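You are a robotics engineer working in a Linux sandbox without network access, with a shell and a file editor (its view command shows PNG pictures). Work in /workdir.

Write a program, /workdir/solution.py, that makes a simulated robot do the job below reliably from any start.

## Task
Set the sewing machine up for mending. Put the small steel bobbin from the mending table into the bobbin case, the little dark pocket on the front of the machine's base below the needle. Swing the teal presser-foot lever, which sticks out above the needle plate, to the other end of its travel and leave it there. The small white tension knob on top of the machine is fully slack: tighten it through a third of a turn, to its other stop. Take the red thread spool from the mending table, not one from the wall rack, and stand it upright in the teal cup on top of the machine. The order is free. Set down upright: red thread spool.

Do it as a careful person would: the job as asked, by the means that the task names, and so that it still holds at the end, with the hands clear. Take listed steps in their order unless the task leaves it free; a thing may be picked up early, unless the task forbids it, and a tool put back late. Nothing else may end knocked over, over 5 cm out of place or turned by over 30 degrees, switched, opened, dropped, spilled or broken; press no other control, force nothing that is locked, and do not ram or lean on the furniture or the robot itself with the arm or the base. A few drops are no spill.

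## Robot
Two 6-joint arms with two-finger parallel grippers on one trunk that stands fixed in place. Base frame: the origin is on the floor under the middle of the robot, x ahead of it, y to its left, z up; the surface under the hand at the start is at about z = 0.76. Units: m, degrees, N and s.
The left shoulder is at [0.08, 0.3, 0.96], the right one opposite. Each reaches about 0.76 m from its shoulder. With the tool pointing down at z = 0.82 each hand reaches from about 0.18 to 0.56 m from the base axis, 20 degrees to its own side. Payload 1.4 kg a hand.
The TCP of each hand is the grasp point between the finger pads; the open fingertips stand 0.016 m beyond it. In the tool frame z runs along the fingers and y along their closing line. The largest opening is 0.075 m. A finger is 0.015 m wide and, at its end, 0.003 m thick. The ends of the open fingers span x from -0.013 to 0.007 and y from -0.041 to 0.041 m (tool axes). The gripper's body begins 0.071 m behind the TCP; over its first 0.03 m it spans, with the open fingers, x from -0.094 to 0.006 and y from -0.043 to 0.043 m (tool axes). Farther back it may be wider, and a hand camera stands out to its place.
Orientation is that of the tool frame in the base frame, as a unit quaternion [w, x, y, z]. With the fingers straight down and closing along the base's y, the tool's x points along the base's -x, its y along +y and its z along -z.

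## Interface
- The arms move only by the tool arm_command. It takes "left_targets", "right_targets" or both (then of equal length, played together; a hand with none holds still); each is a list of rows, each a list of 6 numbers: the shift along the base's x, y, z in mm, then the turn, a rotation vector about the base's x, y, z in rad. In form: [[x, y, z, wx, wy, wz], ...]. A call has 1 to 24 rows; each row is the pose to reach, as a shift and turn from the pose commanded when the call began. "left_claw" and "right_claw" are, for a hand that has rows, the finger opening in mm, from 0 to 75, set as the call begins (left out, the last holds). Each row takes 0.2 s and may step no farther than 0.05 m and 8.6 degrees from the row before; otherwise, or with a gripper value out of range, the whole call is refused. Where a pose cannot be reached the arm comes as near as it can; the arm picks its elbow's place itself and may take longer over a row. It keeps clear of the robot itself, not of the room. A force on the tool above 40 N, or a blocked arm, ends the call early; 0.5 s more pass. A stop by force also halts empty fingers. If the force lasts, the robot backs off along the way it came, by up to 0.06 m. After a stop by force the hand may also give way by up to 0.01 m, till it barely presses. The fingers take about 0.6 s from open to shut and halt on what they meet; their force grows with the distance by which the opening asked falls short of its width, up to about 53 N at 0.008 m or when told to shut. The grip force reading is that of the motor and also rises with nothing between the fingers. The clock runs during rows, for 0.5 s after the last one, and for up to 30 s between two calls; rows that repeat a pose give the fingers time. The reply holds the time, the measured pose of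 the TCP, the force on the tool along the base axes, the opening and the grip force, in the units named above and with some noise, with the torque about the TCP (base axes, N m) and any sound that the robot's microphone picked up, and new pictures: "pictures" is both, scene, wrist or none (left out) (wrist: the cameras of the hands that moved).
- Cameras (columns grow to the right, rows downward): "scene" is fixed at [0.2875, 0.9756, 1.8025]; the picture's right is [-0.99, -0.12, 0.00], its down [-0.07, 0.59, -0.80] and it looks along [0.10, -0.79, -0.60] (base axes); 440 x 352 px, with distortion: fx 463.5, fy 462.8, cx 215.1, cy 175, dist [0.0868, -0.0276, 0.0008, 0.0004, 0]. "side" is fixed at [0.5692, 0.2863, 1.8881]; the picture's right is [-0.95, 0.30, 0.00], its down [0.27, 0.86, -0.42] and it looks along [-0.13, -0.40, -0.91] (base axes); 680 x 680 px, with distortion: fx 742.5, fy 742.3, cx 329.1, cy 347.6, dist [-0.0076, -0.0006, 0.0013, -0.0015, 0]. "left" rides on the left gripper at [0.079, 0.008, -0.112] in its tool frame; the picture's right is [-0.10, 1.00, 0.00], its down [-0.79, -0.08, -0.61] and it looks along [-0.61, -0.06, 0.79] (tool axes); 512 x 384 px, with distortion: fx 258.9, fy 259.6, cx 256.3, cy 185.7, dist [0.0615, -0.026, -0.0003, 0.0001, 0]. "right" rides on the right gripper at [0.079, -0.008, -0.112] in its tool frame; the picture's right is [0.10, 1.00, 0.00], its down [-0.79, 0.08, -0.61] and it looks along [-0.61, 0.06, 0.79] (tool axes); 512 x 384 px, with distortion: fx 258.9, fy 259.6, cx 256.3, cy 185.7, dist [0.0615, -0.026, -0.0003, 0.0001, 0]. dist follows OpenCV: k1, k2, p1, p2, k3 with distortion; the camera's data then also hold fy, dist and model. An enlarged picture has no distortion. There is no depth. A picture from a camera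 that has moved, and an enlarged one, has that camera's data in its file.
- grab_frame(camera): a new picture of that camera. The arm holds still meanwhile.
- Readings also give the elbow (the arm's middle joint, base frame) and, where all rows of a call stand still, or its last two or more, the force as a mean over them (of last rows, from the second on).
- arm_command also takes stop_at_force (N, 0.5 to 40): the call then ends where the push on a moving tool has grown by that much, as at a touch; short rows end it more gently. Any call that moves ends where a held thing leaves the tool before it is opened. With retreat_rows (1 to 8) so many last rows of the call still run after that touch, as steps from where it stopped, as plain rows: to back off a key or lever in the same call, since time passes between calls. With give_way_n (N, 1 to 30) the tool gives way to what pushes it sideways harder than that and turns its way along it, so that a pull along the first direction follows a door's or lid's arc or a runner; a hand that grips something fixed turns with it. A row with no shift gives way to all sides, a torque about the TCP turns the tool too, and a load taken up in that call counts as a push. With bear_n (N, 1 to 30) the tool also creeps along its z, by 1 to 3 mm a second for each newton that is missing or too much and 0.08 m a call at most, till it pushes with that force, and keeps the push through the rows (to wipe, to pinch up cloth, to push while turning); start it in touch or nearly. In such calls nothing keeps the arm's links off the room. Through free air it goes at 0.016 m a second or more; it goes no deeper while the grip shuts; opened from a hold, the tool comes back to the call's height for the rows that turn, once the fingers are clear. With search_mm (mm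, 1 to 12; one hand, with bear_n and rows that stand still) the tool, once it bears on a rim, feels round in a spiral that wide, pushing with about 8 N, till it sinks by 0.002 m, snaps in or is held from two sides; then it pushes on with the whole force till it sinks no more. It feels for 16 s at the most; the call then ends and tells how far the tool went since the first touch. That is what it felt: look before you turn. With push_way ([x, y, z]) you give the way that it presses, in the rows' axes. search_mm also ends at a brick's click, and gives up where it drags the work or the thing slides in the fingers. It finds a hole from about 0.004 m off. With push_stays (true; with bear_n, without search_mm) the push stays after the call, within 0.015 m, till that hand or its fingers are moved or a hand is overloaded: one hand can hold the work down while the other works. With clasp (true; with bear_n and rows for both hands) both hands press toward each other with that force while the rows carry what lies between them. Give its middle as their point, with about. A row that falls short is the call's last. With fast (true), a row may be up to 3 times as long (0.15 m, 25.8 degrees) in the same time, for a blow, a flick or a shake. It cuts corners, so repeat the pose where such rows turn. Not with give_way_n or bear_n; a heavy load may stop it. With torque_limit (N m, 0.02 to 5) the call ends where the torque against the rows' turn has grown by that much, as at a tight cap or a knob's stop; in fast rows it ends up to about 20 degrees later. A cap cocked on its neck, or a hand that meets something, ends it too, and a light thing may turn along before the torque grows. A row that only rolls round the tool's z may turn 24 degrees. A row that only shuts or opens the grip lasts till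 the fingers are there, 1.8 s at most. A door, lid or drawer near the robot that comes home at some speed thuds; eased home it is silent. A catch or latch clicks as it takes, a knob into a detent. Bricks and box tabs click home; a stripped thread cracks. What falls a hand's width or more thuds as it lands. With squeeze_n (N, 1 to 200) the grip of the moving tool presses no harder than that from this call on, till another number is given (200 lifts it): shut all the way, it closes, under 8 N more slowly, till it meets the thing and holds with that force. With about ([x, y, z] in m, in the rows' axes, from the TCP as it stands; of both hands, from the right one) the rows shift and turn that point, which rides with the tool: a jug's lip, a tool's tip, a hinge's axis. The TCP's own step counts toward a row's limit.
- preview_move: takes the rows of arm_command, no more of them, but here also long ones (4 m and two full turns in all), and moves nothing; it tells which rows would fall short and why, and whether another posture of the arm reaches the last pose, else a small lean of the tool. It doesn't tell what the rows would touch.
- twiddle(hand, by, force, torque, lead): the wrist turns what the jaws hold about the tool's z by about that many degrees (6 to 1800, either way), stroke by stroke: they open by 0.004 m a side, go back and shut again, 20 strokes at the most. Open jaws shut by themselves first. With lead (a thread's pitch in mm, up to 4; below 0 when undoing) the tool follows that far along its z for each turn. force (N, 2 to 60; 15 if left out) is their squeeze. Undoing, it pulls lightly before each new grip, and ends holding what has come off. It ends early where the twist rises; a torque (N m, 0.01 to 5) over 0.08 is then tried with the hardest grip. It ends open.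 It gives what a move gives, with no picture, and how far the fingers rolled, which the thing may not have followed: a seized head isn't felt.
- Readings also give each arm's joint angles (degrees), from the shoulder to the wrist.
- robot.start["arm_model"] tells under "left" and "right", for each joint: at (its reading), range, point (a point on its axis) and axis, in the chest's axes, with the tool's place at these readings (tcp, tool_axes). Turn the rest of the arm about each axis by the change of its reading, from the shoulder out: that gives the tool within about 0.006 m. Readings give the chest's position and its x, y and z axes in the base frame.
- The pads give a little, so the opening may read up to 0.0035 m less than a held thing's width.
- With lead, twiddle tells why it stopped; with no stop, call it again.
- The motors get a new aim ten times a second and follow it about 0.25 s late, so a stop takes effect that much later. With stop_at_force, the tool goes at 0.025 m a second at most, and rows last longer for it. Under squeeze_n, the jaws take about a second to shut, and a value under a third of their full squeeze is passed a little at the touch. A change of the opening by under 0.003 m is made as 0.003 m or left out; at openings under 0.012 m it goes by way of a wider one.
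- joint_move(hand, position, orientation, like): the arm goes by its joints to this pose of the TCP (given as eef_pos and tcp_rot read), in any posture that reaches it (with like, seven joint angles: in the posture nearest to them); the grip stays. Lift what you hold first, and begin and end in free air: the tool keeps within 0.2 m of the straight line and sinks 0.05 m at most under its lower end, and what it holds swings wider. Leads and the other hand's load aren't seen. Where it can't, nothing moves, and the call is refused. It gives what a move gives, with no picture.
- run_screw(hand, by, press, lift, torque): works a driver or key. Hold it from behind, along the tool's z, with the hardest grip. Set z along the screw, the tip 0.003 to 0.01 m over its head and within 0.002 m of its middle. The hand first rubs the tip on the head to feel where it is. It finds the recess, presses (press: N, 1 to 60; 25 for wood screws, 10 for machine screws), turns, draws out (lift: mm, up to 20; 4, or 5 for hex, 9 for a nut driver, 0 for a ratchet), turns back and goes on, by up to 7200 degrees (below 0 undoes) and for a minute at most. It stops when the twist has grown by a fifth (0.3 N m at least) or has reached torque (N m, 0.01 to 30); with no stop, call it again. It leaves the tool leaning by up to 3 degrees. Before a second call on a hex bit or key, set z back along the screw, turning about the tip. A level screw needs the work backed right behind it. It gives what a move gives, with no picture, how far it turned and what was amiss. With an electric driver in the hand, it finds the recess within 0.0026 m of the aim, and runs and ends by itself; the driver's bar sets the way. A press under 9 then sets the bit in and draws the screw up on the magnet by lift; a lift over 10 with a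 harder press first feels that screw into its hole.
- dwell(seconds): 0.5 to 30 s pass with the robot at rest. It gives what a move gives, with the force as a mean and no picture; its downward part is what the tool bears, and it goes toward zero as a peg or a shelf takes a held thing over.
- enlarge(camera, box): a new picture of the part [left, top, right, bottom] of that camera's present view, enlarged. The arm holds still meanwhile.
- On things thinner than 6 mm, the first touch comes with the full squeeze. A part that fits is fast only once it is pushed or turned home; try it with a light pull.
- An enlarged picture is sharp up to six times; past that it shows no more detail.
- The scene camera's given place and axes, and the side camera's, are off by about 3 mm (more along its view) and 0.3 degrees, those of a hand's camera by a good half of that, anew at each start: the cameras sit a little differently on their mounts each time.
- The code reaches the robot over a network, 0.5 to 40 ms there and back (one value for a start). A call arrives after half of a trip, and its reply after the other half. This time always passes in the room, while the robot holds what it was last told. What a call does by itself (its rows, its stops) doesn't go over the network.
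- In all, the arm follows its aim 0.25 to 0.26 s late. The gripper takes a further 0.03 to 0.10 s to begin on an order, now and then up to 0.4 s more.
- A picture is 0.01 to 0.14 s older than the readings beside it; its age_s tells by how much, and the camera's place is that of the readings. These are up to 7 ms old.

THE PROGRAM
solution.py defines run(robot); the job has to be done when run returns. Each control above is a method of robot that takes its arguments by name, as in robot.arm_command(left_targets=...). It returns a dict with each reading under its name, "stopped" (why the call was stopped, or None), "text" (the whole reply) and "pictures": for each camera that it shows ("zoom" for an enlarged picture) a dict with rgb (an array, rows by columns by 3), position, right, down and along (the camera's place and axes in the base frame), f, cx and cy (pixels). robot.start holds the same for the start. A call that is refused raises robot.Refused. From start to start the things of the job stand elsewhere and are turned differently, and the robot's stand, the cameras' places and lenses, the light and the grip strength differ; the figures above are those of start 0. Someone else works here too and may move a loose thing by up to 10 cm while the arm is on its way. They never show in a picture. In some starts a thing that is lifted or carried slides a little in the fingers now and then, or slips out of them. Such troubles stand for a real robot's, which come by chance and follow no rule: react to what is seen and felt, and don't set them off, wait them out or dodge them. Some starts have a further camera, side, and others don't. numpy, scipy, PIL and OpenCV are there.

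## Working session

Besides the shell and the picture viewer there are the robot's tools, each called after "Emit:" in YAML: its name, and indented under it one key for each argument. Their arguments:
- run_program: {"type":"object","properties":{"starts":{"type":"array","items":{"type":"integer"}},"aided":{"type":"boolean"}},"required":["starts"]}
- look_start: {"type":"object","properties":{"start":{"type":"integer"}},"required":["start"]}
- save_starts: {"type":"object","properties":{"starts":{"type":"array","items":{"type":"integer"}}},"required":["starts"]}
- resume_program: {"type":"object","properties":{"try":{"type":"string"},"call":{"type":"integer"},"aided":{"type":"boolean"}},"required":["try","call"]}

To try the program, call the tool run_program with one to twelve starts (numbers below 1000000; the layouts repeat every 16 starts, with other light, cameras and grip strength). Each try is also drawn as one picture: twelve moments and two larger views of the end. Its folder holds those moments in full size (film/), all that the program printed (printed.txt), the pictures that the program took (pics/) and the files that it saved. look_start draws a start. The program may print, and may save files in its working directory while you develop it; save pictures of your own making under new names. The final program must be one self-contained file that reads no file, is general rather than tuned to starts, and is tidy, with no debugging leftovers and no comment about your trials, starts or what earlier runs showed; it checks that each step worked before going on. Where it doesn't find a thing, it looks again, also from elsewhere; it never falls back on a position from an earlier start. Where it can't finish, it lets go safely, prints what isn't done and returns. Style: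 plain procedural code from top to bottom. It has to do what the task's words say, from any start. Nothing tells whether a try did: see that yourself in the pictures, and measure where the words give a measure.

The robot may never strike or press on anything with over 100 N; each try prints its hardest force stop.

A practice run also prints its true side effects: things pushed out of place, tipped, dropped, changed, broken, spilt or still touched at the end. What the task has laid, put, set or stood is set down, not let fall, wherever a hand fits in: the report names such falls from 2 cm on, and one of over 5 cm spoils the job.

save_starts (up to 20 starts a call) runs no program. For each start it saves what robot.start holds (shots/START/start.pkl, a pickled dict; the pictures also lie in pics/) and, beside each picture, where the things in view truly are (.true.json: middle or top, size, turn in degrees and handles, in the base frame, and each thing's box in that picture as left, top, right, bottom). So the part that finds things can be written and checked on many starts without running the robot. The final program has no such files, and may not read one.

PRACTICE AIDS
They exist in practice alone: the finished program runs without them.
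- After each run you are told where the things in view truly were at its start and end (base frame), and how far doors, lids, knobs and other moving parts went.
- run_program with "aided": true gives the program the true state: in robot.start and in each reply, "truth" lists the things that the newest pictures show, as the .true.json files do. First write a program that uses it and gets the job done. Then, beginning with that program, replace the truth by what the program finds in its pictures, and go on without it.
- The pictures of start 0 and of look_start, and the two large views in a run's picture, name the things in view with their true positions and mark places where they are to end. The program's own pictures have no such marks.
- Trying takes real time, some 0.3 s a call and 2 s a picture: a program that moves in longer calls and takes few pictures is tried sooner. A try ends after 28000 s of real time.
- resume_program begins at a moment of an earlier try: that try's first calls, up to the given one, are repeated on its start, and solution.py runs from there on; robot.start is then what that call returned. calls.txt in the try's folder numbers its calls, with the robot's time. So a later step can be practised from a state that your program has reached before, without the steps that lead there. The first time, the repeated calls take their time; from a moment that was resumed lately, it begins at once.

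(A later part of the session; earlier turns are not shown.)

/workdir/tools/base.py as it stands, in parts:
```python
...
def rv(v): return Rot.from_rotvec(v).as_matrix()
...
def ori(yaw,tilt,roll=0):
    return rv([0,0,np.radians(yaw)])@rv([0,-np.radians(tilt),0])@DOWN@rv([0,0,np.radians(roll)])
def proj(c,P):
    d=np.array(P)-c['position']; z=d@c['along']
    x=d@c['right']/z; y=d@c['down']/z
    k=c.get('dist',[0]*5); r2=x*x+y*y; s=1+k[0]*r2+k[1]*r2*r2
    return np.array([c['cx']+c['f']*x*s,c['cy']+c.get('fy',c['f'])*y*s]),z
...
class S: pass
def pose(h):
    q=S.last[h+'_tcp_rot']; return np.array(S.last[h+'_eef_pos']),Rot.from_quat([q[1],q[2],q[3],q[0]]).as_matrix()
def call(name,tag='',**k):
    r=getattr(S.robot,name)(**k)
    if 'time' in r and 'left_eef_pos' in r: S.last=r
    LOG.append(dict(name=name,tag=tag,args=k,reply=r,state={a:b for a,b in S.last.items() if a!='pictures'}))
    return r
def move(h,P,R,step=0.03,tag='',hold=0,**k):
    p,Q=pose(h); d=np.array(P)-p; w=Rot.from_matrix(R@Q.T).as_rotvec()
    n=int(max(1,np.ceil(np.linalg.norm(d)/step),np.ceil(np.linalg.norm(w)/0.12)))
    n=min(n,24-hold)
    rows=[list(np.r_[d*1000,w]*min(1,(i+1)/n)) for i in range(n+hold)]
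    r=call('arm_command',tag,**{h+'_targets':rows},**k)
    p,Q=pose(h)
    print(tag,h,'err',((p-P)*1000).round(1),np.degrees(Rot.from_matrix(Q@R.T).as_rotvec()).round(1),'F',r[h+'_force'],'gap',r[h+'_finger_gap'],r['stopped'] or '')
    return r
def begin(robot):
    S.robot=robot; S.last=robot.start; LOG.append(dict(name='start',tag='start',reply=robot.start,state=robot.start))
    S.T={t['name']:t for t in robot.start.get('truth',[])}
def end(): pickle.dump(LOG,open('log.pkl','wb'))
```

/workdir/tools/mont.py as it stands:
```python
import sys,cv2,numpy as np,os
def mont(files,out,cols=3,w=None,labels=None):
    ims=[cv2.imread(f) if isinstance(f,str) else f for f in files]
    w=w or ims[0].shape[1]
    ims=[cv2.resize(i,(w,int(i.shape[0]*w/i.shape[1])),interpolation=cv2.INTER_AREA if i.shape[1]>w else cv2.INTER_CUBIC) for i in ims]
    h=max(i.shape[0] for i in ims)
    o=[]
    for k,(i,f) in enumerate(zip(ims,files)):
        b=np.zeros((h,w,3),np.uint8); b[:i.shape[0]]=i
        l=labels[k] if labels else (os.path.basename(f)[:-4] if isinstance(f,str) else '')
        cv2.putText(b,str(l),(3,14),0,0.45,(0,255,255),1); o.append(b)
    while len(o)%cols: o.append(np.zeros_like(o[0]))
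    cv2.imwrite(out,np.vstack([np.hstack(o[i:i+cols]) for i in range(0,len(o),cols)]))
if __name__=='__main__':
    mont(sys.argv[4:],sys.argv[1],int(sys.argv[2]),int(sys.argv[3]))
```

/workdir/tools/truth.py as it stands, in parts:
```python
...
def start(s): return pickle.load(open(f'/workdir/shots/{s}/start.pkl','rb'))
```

Emit:
run_program:
  starts: [10]
  aided: true

```text
start 10: the program ran to its end; ended at 28 s after 26 calls; force stops 0; side effects: none; picture: runs/004_start10/film.png
truly, at the start (base frame, m): wound bobbin middle [0.477, 0.0, 0.766], turned -108.0 degrees; sewing machine bobbin case top [0.543, 0.046, 0.792], turned -90.0 degrees; sewing machine foot lever middle [0.589, 0.002, 0.948], turned to 0.0 degrees (shut 0.0, open 35.0); sewing machine tension dial middle [0.658, -0.04, 1.06], turned to 0.0 degrees (shut 0.0, open 120.0); red thread spool middle [0.449, -0.145, 0.787], turned 145.0 degrees; sewing machine spool cup top [0.668, -0.19, 1.052], turned -90.0 degrees; blue thread spool middle [0.448, -0.35, 0.787], turned 0.0 degrees; denim patch middle [0.447, 0.243, 0.761], its own corners [[0.488, 0.166, 0.761], [0.513, 0.292, 0.761], [0.408, 0.319, 0.761], [0.384, 0.193, 0.761]], 100% lying open; white thread spool middle [0.458, -0.39, 0.787], turned 0.0 degrees; sewing machine power switch middle [0.556, -0.25, 0.796], turned to -0.0 degrees (shut 0.0, open 20.0); sewing machine stitch dial middle [0.581, -0.225, 0.9], turned to 0.0 degrees (shut 0.0, open 120.0); bobbin winder spindle middle [0.6, -0.48, 0.8], turned to -0.0 degrees (shut 0.0, open 360.0); sewing machine hand wheel middle [0.658, -0.302, 1.0], turned to -0.0 degrees (shut 0.0, open 360.0); bobbin winder button middle [0.56, -0.52,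 0.797], slid to -0.0 (shut 0.0, open 0.003); sewing machine middle [0.633, -0.1, 0.916], turned -90.0 degrees; bobbin winder middle [0.588, -0.52, 0.788], turned -90.0 degrees
truly, at the end (base frame, m): wound bobbin middle [0.477, 0.0, 0.766], turned -108.0 degrees; sewing machine bobbin case top [0.543, 0.046, 0.792], turned -90.0 degrees; sewing machine foot lever middle [0.6, 0.002, 0.915], turned to 34.6 degrees (shut 0.0, open 35.0); sewing machine tension dial middle [0.658, -0.04, 1.06], turned to 0.0 degrees (shut 0.0, open 120.0); red thread spool middle [0.449, -0.145, 0.787], turned 145.0 degrees; sewing machine spool cup top [0.668, -0.19, 1.052], turned -90.0 degrees; blue thread spool middle [0.448, -0.35, 0.787], turned 0.0 degrees; white thread spool middle [0.458, -0.39, 0.787], turned 0.0 degrees; sewing machine stitch dial middle [0.581, -0.225, 0.9], turned to 0.0 degrees (shut 0.0, open 120.0); denim patch middle [0.447, 0.243, 0.761], its own corners [[0.488, 0.166, 0.761], [0.513, 0.292, 0.761], [0.408, 0.319, 0.761], [0.384, 0.193, 0.761]], 100% lying open; sewing machine power switch middle [0.556, -0.25, 0.796], turned to -0.0 degrees (shut 0.0, open 20.0); sewing machine hand wheel middle [0.658, -0.302, 1.0], turned to -0.0 degrees (shut 0.0, open 360.0); sewing machine start button middle [0.604, 0.048, 0.94], slid to -0.0 (shut 0.0, open 0.003); bobbin winder spindle middle [0.6, -0.48, 0.8], turned to -0.0 degrees (shut 0.0, open 360.0); sewing machine middle [0.633, -0.1, 0.916], turned -90.0 degrees; bobbin winder button middle [0.56, -0.52, 0.797], slid to -0.0 (shut 0.0, open 0.003)
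truly, parts that move: sewing machine foot lever turns from 0 (shut) to 35 (open) degrees: 0 at the start, 0 to 34.6 on the way, 34.6 at the end; sewing machine tension dial turns from 0 (shut) to 120 (open) degrees: 0 at the start, 0 to 0 on the way, 0 at the end; sewing machine power switch turns from 0 (shut) to 20 (open) degrees: -0 at the start, -0 to -0 on the way, -0 at the end; sewing machine stitch dial turns from 0 (shut) to 120 (open) degrees: 0 at the start, 0 to 0 on the way, 0 at the end; bobbin winder spindle turns from 0 (shut) to 360 (open) degrees: -0 at the start, -0 to -0 on the way, -0 at the end; sewing machine hand wheel turns from 0 (shut) to 360 (open) degrees: -0 at the start, -0 to -0 on the way, -0 at the end; bobbin winder button slides from 0 (shut) to 3 (open) mm: -0 at the start, -0 to -0 on the way, -0 at the end; sewing machine start button slides from 0 (shut) to 3 (open) mm: -0 at the start, -0 to -0 on the way, -0 at the end
r0 right err [ 1.7 -2.  -5.5] [-0.1  0.8  0.1] F [-2.7, -1.5, -3.3] gap 0.075 
time: 1.8
left_eef_pos: [0.3984, 0.2997, 0.8864]
left_tcp_rot: [0.003, 0.004, 1.0, 0.004]
left_force: [-0.3, -0.5, -0.1]
left_moment: [0.0, 0.06, 0.02]
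left_finger_gap: 0.075
left_grasp_force: 0.1
left_joint angles: [0.3, 26.6, 0.0, 93.0, 60.0, 90.5, -0.2]
left_elbow: [0.198, 0.2991, 1.1961]
right_eef_pos: [0.3497, -0.222, 0.9745]
right_tcp_rot: [0.08, -0.088, 0.993, 0.007]
right_force: [-2.7, -1.5, -3.3]
right_moment: [0.07, -0.07, 0.1]
right_finger_gap: 0.075
right_grasp_force: 0.1
right_joint angles: [14.9, 7.1, 0.0, 97.3, 66.4, 90.7, 4.7]
right_elbow: [0.1111, -0.2859, 1.2217]
right joints allow a turn about the tool's z of: [120.0, -130.0]
chest position: [0.0001, -0.0, 0.9599]
chest axes: [[1.0, 0.0, 0.0], [0.0, 1.0, 0.0], [0.0, 0.0, 1.0]]
r1 right err [-1.4  1.6  4.4] [ 0.6 -0.  -0.4] F [-0.3, -1.7, -0.6] gap 0.075 
r2 right err [-0.7  2.7 -8.4] [-0.7  0.3  0.1] F [-2.4, 0.4, -1.6] gap 0.075 
r3 right err [-4.6 -2.2  6.1] [ 0.1 -0.6  0.2] F [-4.7, -1.0, -3.0] gap 0.075 
r4 right err [3.2 1.9 7.4] [ 0.2 -0.9 -0.4] F [-5.9, -1.5, -2.5] gap 0.075 
r5 right err [  5.7  -5.2 -10.4] [-0.3  0.9 -0.5] F [8.2, 3.2, 4.6] gap 0.075 
r6 right err [-6.8 -1.1  3.7] [-0.4  0.   0.5] F [-4.8, -1.9, -0.3] gap 0.075 
r7 right err [6.3 5.3 3.1] [ 0.6 -0.9  0.1] F [6.2, 1.6, 3.5] gap 0.075 
r8 right err [-2.6  2.   3.1] [ 0.2 -0.2  0.5] F [-6.9, 0.2, -1.1] gap 0.075 
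l0 left err [-1.6  3.5 -7.2] [0.2 1.  0. ] F [-3.0, 1.9, -5.0] gap 0.075 
l1 left err [ 3.  -1.6  6.8] [-0.3 -0.8  0. ] F [-0.1, -0.1, 0.1] gap 0.075 
l2 left err [-3.7 -0.9  3.6] [ 0.1 -0.3  0.3] F [-7.0, 3.7, -0.8] gap 0.075 
l3 left err [-19.1   7.3 -15.2] [ 2.6  4.4 -0.9] F [-12.0, 5.1, -2.4] gap 0.075 
l4 left err [23.1 -7.9  8. ] [-2.4 -3.6  0.4] F [4.8, -2.9, 0.8] gap 0.075 
l5 left err [-0.8 -2.7 -1.2] [-0.4 -0.2  0.4] F [3.4, -0.9, -0.5] gap 0.075 
l6 left err [-4.9  1.3  5.4] [ 0.4 -0.4  0.1] F [-5.8, 3.3, -1.5] gap 0.075 
l7 left err [ 8.5 -0.1 -1.8] [-0.2 -0.2 -0. ] F [6.2, -3.8, 0.8] gap 0.075 
l8 left err [-2.7  1.   2.9] [-0.1 -1.  -0. ] F [2.2, -2.3, 2.7] gap 0.075
```

```bash
cd /workdir; ls runs/004_start10 runs/004_start10/pics | grep -v json | tr '\n' ' '; cd runs/004_start10/pics; python3 ../../../tools/mont.py ../../../tmp/m.png 4 480 $(ls 0*_right.png 0*_left.png | grep -v ^000 | sort)
```

```text
runs/004_start10: calls.txt film film.png log.pkl pics printed.txt solution.py  runs/004_start10/pics: 000_left.png 000_right.png 000_scene.png 000_side.png 001_right.png 002_right.png 003_right.png 004_right.png 006_right.png 007_zoom.png 008_side.png 009_right.png 010_right.png 011_zoom.png 012_side.png 013_right.png 015_right.png 016_left.png 017_left.png 019_left.png 020_left.png 021_zoom.png 022_side.png 024_left.png 026_left.png 027_zoom.png 028_side.png 030_left.png 
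```

View /workdir/tmp/m.png

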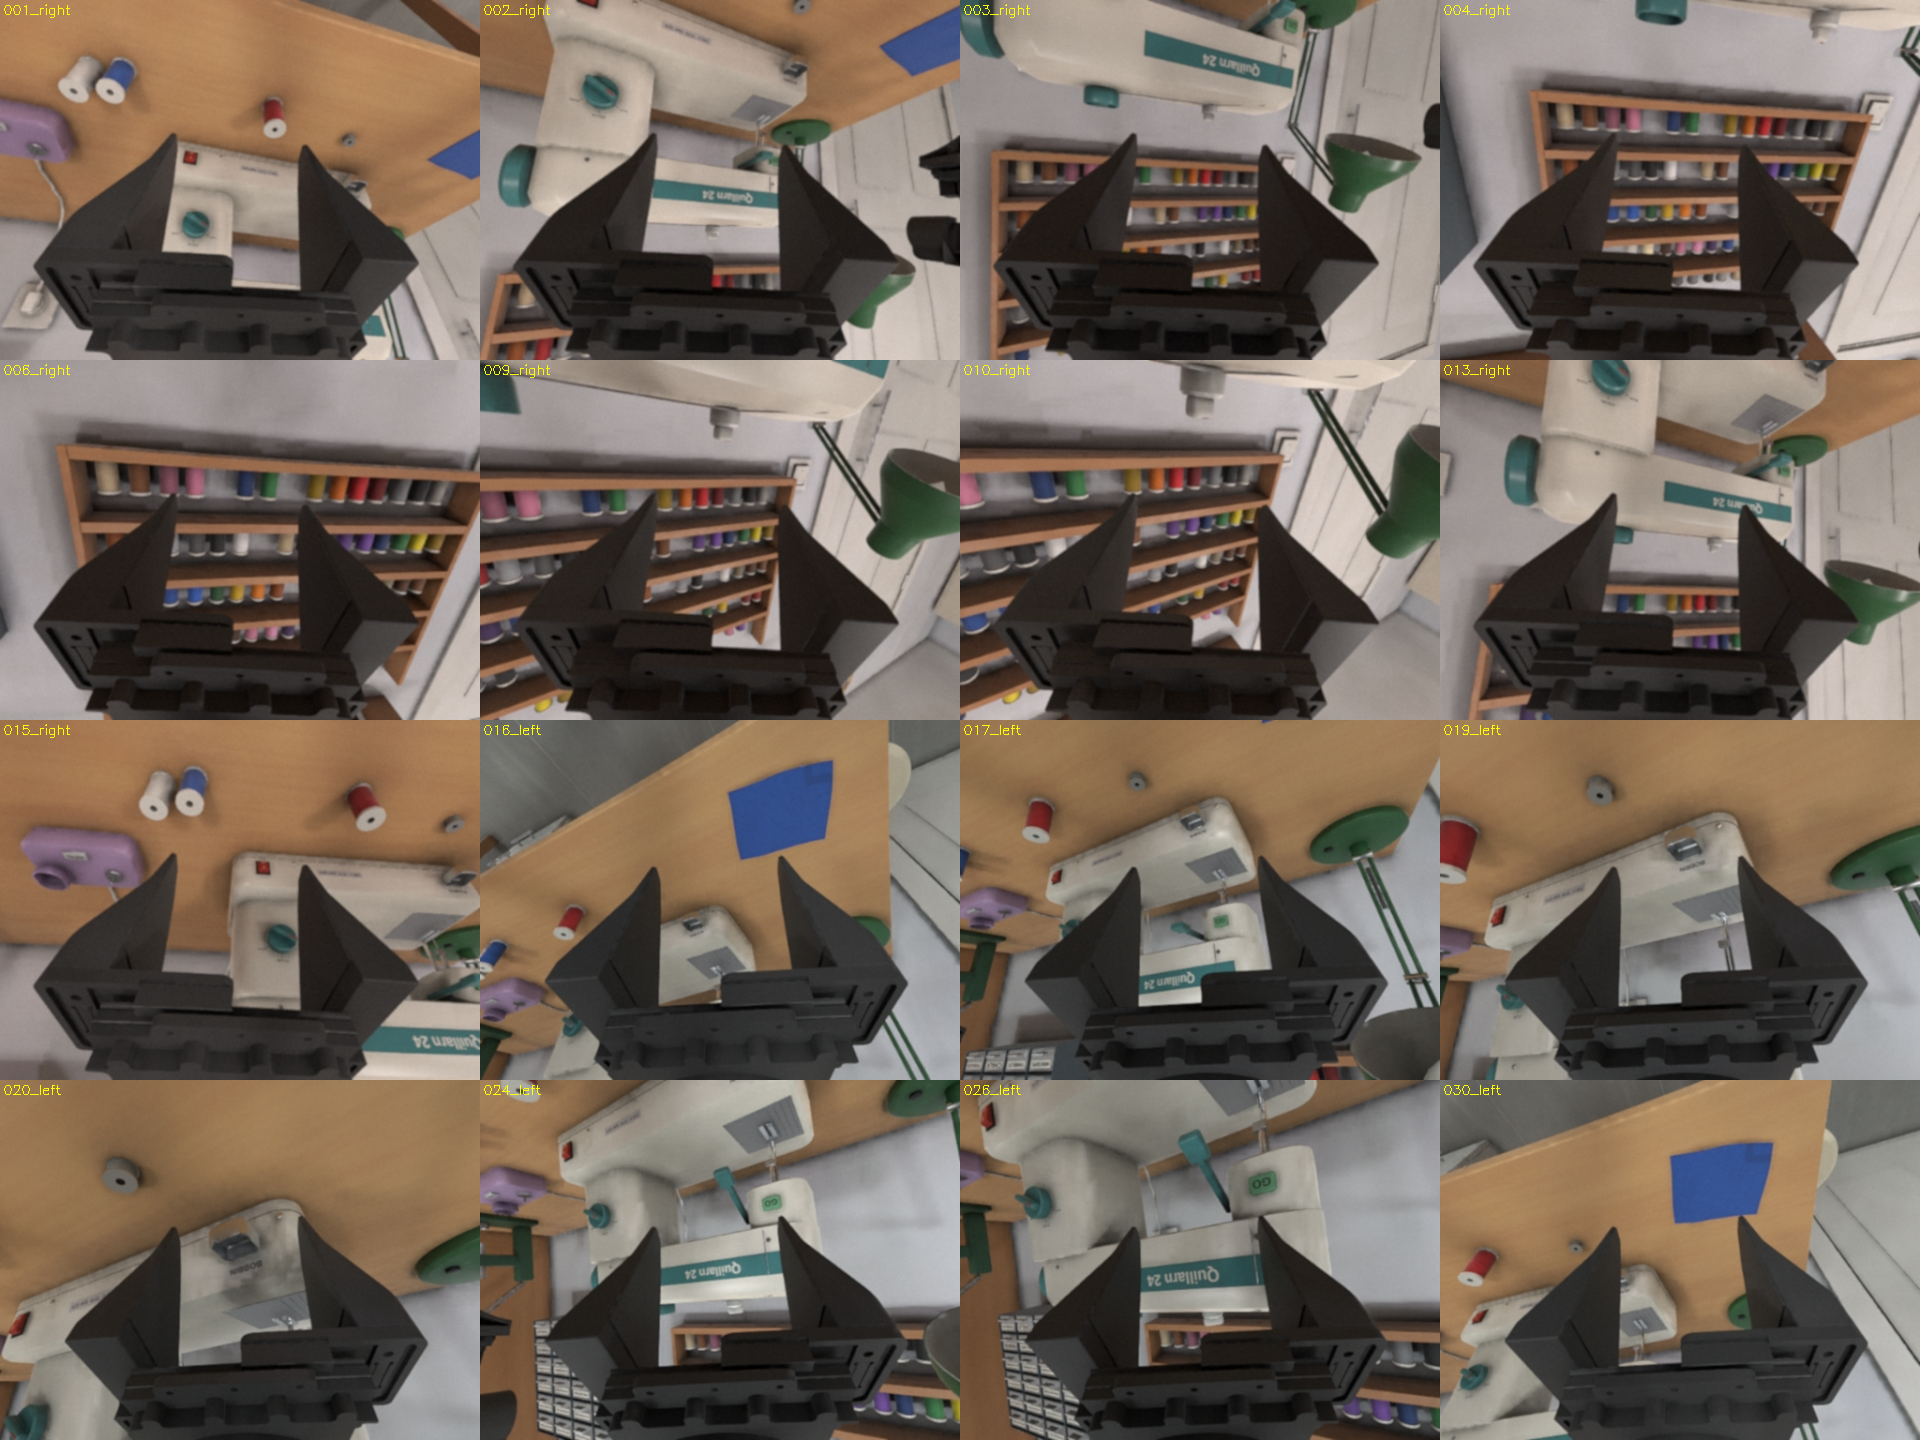

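```bash
cd /workdir/runs/004_start10/pics; python3 ../../../tools/mont.py ../../../tmp/m.png 3 600 008_side.png 012_side.png 022_side.png 011_zoom.png 021_zoom.png 027_zoom.png; cd /workdir; python3 - <<'E'
import sys; sys.path.insert(0,'tools')
from base import *
L=pickle.load(open('runs/004_start10/log.pkl','rb'))
for e in L:
    r=e['reply']
    if e['tag'] in('r2','r6','l3'):
        print(e['tag'],[ (t['name'],t.get('box'),[k for k in t if 'cam' in k]) for t in r['truth']])
E
```

```text
r2 [('wound bobbin', None, []), ('sewing machine bobbin case', None, []), ('sewing machine foot lever', None, []), ('sewing machine tension dial', None, []), ('red thread spool', None, []), ('sewing machine spool cup', None, []), ('denim patch', None, []), ('sewing machine stitch dial', None, []), ('sewing machine hand wheel', None, []), ('sewing machine start button', None, []), ('sewing machine', None, []), ('sewing machine needle bar', None, []), ('rechargeable work lamp', None, []), ('sewing machine presser foot', None, []), ('sewing machine power switch', None, []), ('blue thread spool', None, [])]
r6 [('wound bobbin', None, []), ('sewing machine bobbin case', None, []), ('sewing machine foot lever', None, []), ('sewing machine tension dial', None, []), ('red thread spool', None, []), ('sewing machine spool cup', None, []), ('denim patch', None, []), ('sewing machine start button', None, []), ('sewing machine needle bar', None, []), ('sewing machine', None, []), ('sewing machine presser foot', None, []), ('sewing machine hand wheel', None, []), ('sewing machine stitch dial', None, []), ('green thread spool', None, []), ('yellow thread spool', None, []), ('blue thread spool', None, [])]
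l3 [('wound bobbin', None, []), ('sewing machine bobbin case', None, []), ('sewing machine foot lever', None, []), ('sewing machine tension dial', None, []), ('red thread spool', None, []), ('sewing machine spool cup', None, []), ('sewing machine presser foot', None, []), ('sewing machine start button', None, []), ('sewing machine needle bar', None, []), ('blue thread spool', None, []), ('denim patch', None, []), ('white thread spool', None, []), ('sewing machine stitch dial', None, []), ('sewing machine', None, []), ('sewing machine power switch', None, []), ('sewing machine hand wheel', None, [])]
```

View /workdir/tmp/m.png

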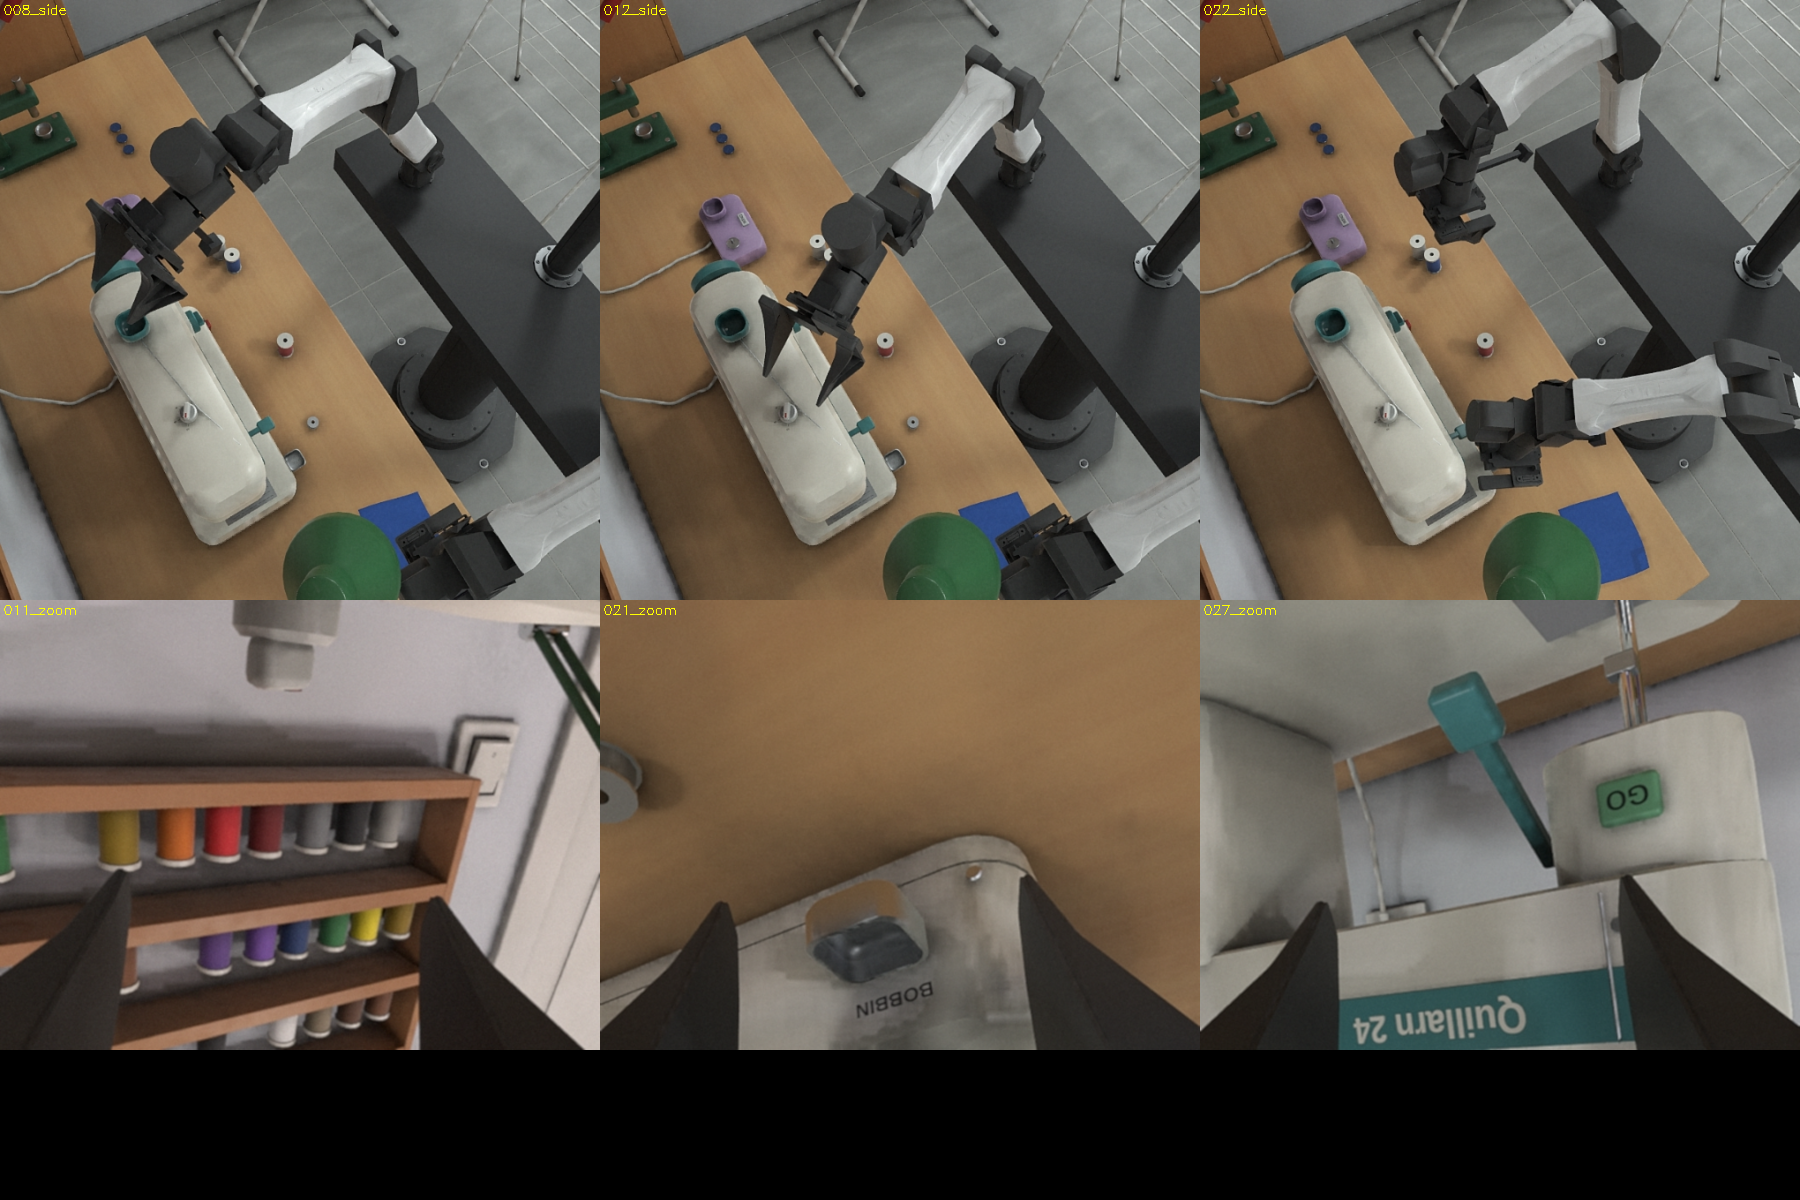

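```bash
cd /workdir; cat >> tools/base.py <<'E'
def zoom(cam,P,rad,tag=''):
    c=S.robot.start['pictures'][cam]
    uv,z=proj(c,P); H,W=c['rgb'].shape[:2]; h=min(rad*c['f']/z,H/2-1)
    u=np.clip(uv[0],h,W-h); v=np.clip(uv[1],h,H-h)
    return call('enlarge',tag,camera=cam,box=[int(u-h),int(v-h),int(u+h),int(v+h)])
E
sed -i 's/^    print(tag,h,/    if getattr(S,"verbose",1): print(tag,h,/' tools/base.py
cat tools/base.py > solution.py; cat >> solution.py <<'E'
def run(robot):
    begin(robot)
    h='right'
    c=robot.start['pictures']['side']
    P=np.array([0.42,-0.05,1.1]); d=P-c['position']; d/=np.linalg.norm(d)
    z=np.array([0.7,0.7,0]); z-=d*(z@d); z/=np.linalg.norm(z)
    R1=np.array([d,np.cross(z,d),z]).T
    move(h,[0.38,-0.2,1.05],ori(20,40))
    move(h,P,R1); move(h,P,R1,tag='top')
    zoom('side',P-0.08*z,0.14,'top'); 
    move(h,P,R1,tag='top shut',right_claw=21,hold=4)
    zoom('side',P-0.03*z,0.07,'top'); call('enlarge',camera=h,box=[170,90,340,218])
    R2=R1@rv([0,0,np.pi/2])
    move(h,P,R2,right_claw=0); move(h,P,R2,tag='prof',hold=3,pictures='wrist')
    zoom('side',P-0.1*z,0.16,'prof'); zoom('side',P-0.03*z,0.07,'prof'); call('enlarge',camera=h,box=[170,90,340,218])
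    end()
E
```

```text
(no output)
```

Emit:
run_program:
  starts: [14]

```text
start 14: the program ran to its end; ended at 12 s after 12 calls; force stops 0; side effects: none; picture: runs/005_start14/film.png
truly, at the start (base frame, m): wound bobbin middle [0.426, 0.108, 0.766], turned 110.0 degrees; sewing machine bobbin case top [0.543, 0.096, 0.792], turned -90.0 degrees; sewing machine foot lever middle [0.589, 0.052, 0.948], turned to 0.0 degrees (shut 0.0, open 35.0); sewing machine tension dial middle [0.658, 0.01, 1.06], turned to 0.0 degrees (shut 0.0, open 120.0); red thread spool middle [0.492, -0.018, 0.787], turned -60.0 degrees; sewing machine spool cup top [0.668, -0.14, 1.052], turned -90.0 degrees; blue thread spool middle [0.448, -0.3, 0.787], turned 0.0 degrees; white thread spool middle [0.458, -0.34, 0.787], turned 0.0 degrees; denim patch middle [0.447, 0.293, 0.761], its own corners [[0.488, 0.216, 0.761], [0.513, 0.342, 0.761], [0.408, 0.369, 0.761], [0.384, 0.243, 0.761]], 100% lying open; sewing machine power switch middle [0.556, -0.2, 0.796], turned to -0.0 degrees (shut 0.0, open 20.0); sewing machine stitch dial middle [0.581, -0.175, 0.9], turned to 0.0 degrees (shut 0.0, open 120.0); bobbin winder button middle [0.56, -0.47, 0.797], slid to -0.0 (shut 0.0, open 0.003); bobbin winder spindle middle [0.6, -0.43, 0.8], turned to -0.0 degrees (shut 0.0, open 360.0); bobbin winder middle [0.588, -0.47, 0.788], turned -90.0 degrees; sewing machine hand wheel middle [0.658, -0.252, 1.0], turned to -0.0 degrees (shut 0.0, open 360.0); sewing machine start button middle [0.604, 0.098, 0.94], slid to -0.0 (shut 0.0, open 0.003)
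truly, at the end (base frame, m): wound bobbin middle [0.426, 0.108, 0.766], turned 110.0 degrees; sewing machine bobbin case top [0.543, 0.096, 0.792], turned -90.0 degrees; sewing machine foot lever middle [0.589, 0.052, 0.948], turned to 0.0 degrees (shut 0.0, open 35.0); sewing machine tension dial middle [0.658, 0.01, 1.06], turned to 0.0 degrees (shut 0.0, open 120.0); red thread spool middle [0.492, -0.018, 0.787], turned -60.0 degrees; sewing machine spool cup top [0.668, -0.14, 1.052], turned -90.0 degrees; denim patch middle [0.447, 0.293, 0.761], its own corners [[0.488, 0.216, 0.761], [0.513, 0.342, 0.761], [0.408, 0.369, 0.761], [0.384, 0.243, 0.761]], 100% lying open; sewing machine start button middle [0.604, 0.098, 0.94], slid to -0.0 (shut 0.0, open 0.003); sewing machine stitch dial middle [0.581, -0.175, 0.9], turned to 0.0 degrees (shut 0.0, open 120.0); sewing machine middle [0.633, -0.05, 0.916], turned -90.0 degrees; sewing machine needle bar middle [0.636, 0.096, 0.914], slid to -0.0 (shut 0.0, open 0.024); sewing machine presser foot middle [0.652, 0.096, 0.869], slid to 0.0 (shut 0.0, open 0.013); sewing machine hand wheel middle [0.658, -0.252, 1.0], turned to -0.0 degrees (shut 0.0, open 360.0); rechargeable work lamp middle [0.709, 0.31, 0.988], turned -75.0 degrees; sewing machine power switch middle [0.556, -0.2, 0.796], turned to -0.0 degrees (shut 0.0, open 20.0); blue thread spool middle [0.448, -0.3, 0.787], turned 0.0 degrees
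truly, parts that move: sewing machine foot lever turns from 0 (shut) to 35 (open) degrees: 0 at the start, 0 to 0 on the way, 0 at the end; sewing machine tension dial turns from 0 (shut) to 120 (open) degrees: 0 at the start, 0 to 0 on the way, 0 at the end; sewing machine power switch turns from 0 (shut) to 20 (open) degrees: -0 at the start, -0 to -0 on the way, -0 at the end; sewing machine stitch dial turns from 0 (shut) to 120 (open) degrees: 0 at the start, 0 to 0 on the way, 0 at the end; bobbin winder button slides from 0 (shut) to 3 (open) mm: -0 at the start, -0 to -0 on the way, -0 at the end; bobbin winder spindle turns from 0 (shut) to 360 (open) degrees: -0 at the start, -0 to -0 on the way, -0 at the end; sewing machine hand wheel turns from 0 (shut) to 360 (open) degrees: -0 at the start, -0 to -0 on the way, -0 at the end; sewing machine start button slides from 0 (shut) to 3 (open) mm: -0 at the start, -0 to -0 on the way, -0 at the end
 right err [ 0.2  0.1 -1.1] [0.3 0.9 0. ] F [4.3, -0.2, 3.4] gap 0.0751 
 right err [ 1.1 -2.4  4.9] [ 0.5 -0.7 -1. ] F [-1.7, -1.2, 1.2] gap 0.0751 
top right err [-1.3  1.8 -0.1] [ 0.1 -0.2  0.5] F [0.5, -0.9, -0.9] gap 0.0751 
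top shut right err [-0.3  0.6 -1.6] [-0.2  0.1  0.3] F [-2.2, -0.6, -0.3] gap 0.0207 
 right err [0.  0.6 1. ] [-0.3 -0.5  0.2] F [0.2, 1.5, 3.0] gap 0.0 
prof right err [-0.1  0.5  0.4] [ 0.1 -0.1  0.3] F [-0.4, 0.8, 3.0] gap 0.0
```

```bash
cd /workdir; python3 - <<'E'
import sys; sys.path.insert(0,'tools')
from base import *; from mont import mont
L=pickle.load(open('runs/005_start14/log.pkl','rb'))
ims=[]
for e in L:
    r=e['reply']
    if 'zoom' in r.get('pictures',{}):
        c=r['pictures']['zoom']; S.last=e['state']; p,R=pose('right')
        im=(255*(c['rgb']/255.)**0.6).astype(np.uint8)[...,::-1].copy()
        def pt(t): return tuple(proj(c,p+R@np.array(t))[0].round().astype(int))
        if e['args']['camera']=='side':
            for z in np.arange(-0.25,0.03,0.01): cv2.circle(im,pt([0,0,z]),1,(0,255,0),-1)
            for x in np.arange(-0.12,0.1,0.01): cv2.circle(im,pt([x,0,-0.071]),1,(0,0,255),-1);cv2.circle(im,pt([0,x,-0.071]),1,(255,0,0),-1)
            cv2.circle(im,pt([0.079,-0.008,-0.112]),4,(0,255,255),1)
        cv2.circle(im,pt([0,0,0]),4,(0,255,0),1); cv2.circle(im,pt([0,0,0.016]),4,(255,255,0),1)
        ims.append(im)
mont(ims,'tmp/m.png',3,600)
E
```

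```text
(no output)
```

View /workdir/tmp/m.png

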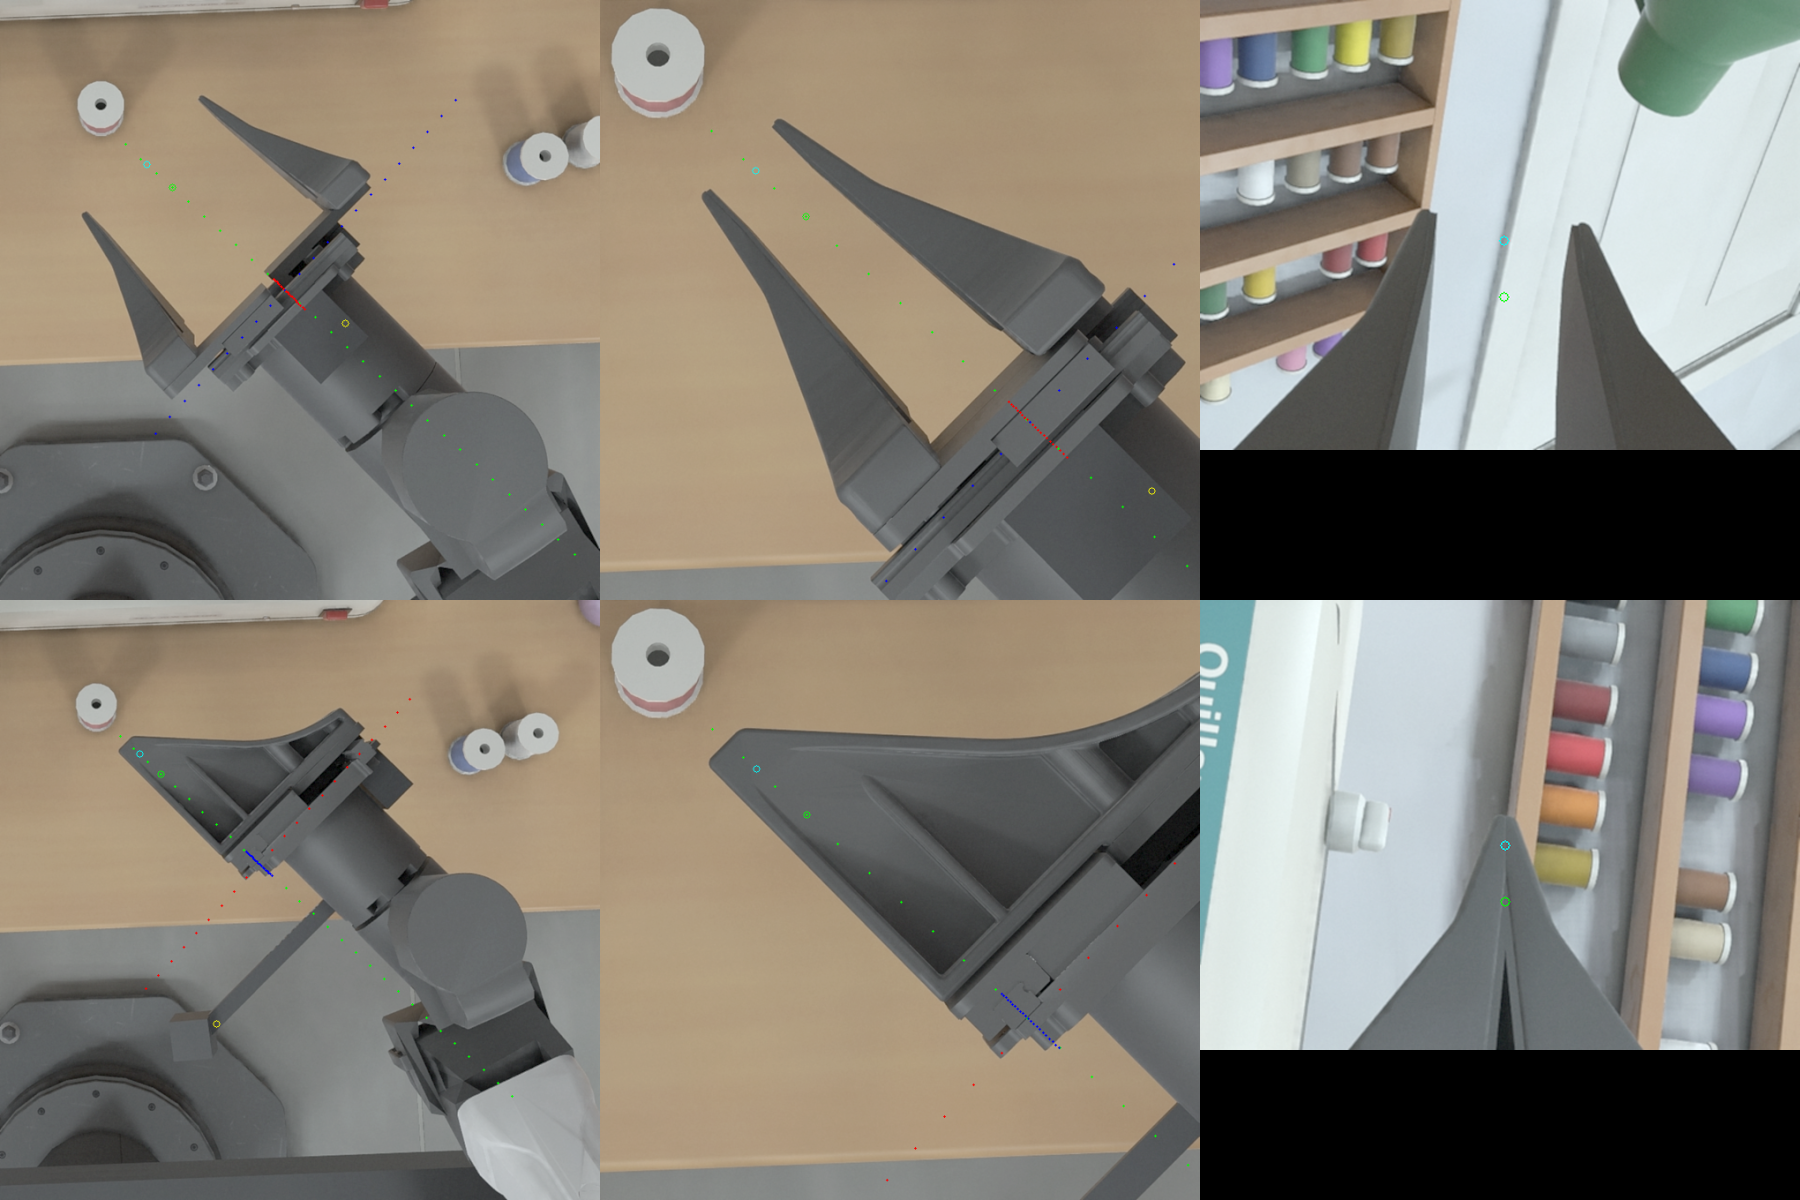

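```bash
cd /workdir; cat tools/base.py > solution.py; cat >> solution.py <<'E'
def run(robot):
    begin(robot); S.verbose=0
    O=np.array(S.T['sewing machine tension dial']['pivot'])-[0.01,0.06,0.29]
    for cam in ('side','scene'):
        zoom(cam,O+[0,0,0.16],0.25,'all')
        zoom(cam,O+[0,0.0,0.28],0.13,'top')
        zoom(cam,O+[-0.07,0.13,0.11],0.12,'low')
    h='right'
    V=[([-0.25,-0.05,0.25],20,35),([-0.20,-0.05,0.30],15,60),([-0.10,-0.09,0.33],10,64),([-0.02,-0.09,0.345],10,64),([-0.08,0.02,0.335],30,72),([-0.01,0.05,0.335],30,74),([-0.2,-0.05,0.3],20,58),([-0.2,-0.05,0.12],20,55),([-0.27,-0.2,0.2],0,10)]
    for i,(p,y,t) in enumerate(V):
        move(h,O+p,ori(y,t)); move(h,O+p,ori(y,t),tag=f'r{i}',pictures='wrist')
        if i in (1,2,3,4,5,7): call('enlarge',f'r{i}z',camera=h,box=[106,0,406,225])
    h='left'
    V=[([-0.27,0.20,0.22],-20,35),([-0.22,0.16,0.10],-20,45),([-0.15,0.17,0.085],-15,50),([-0.22,0.16,0.12],-20,50),([-0.18,0.14,0.24],-25,55),([-0.12,0.12,0.32],-25,72),([-0.04,0.08,0.335],-25,74),([-0.2,0.15,0.3],-25,55)]
    for i,(p,y,t) in enumerate(V):
        move(h,O+p,ori(y,t)); move(h,O+p,ori(y,t),tag=f'l{i}',pictures='wrist' if i not in(3,7) else 'none')
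        if i in (1,2,4,5,6): call('enlarge',f'l{i}z',camera=h,box=[106,0,406,225])
    end()
E
```

```text
(no output)
```

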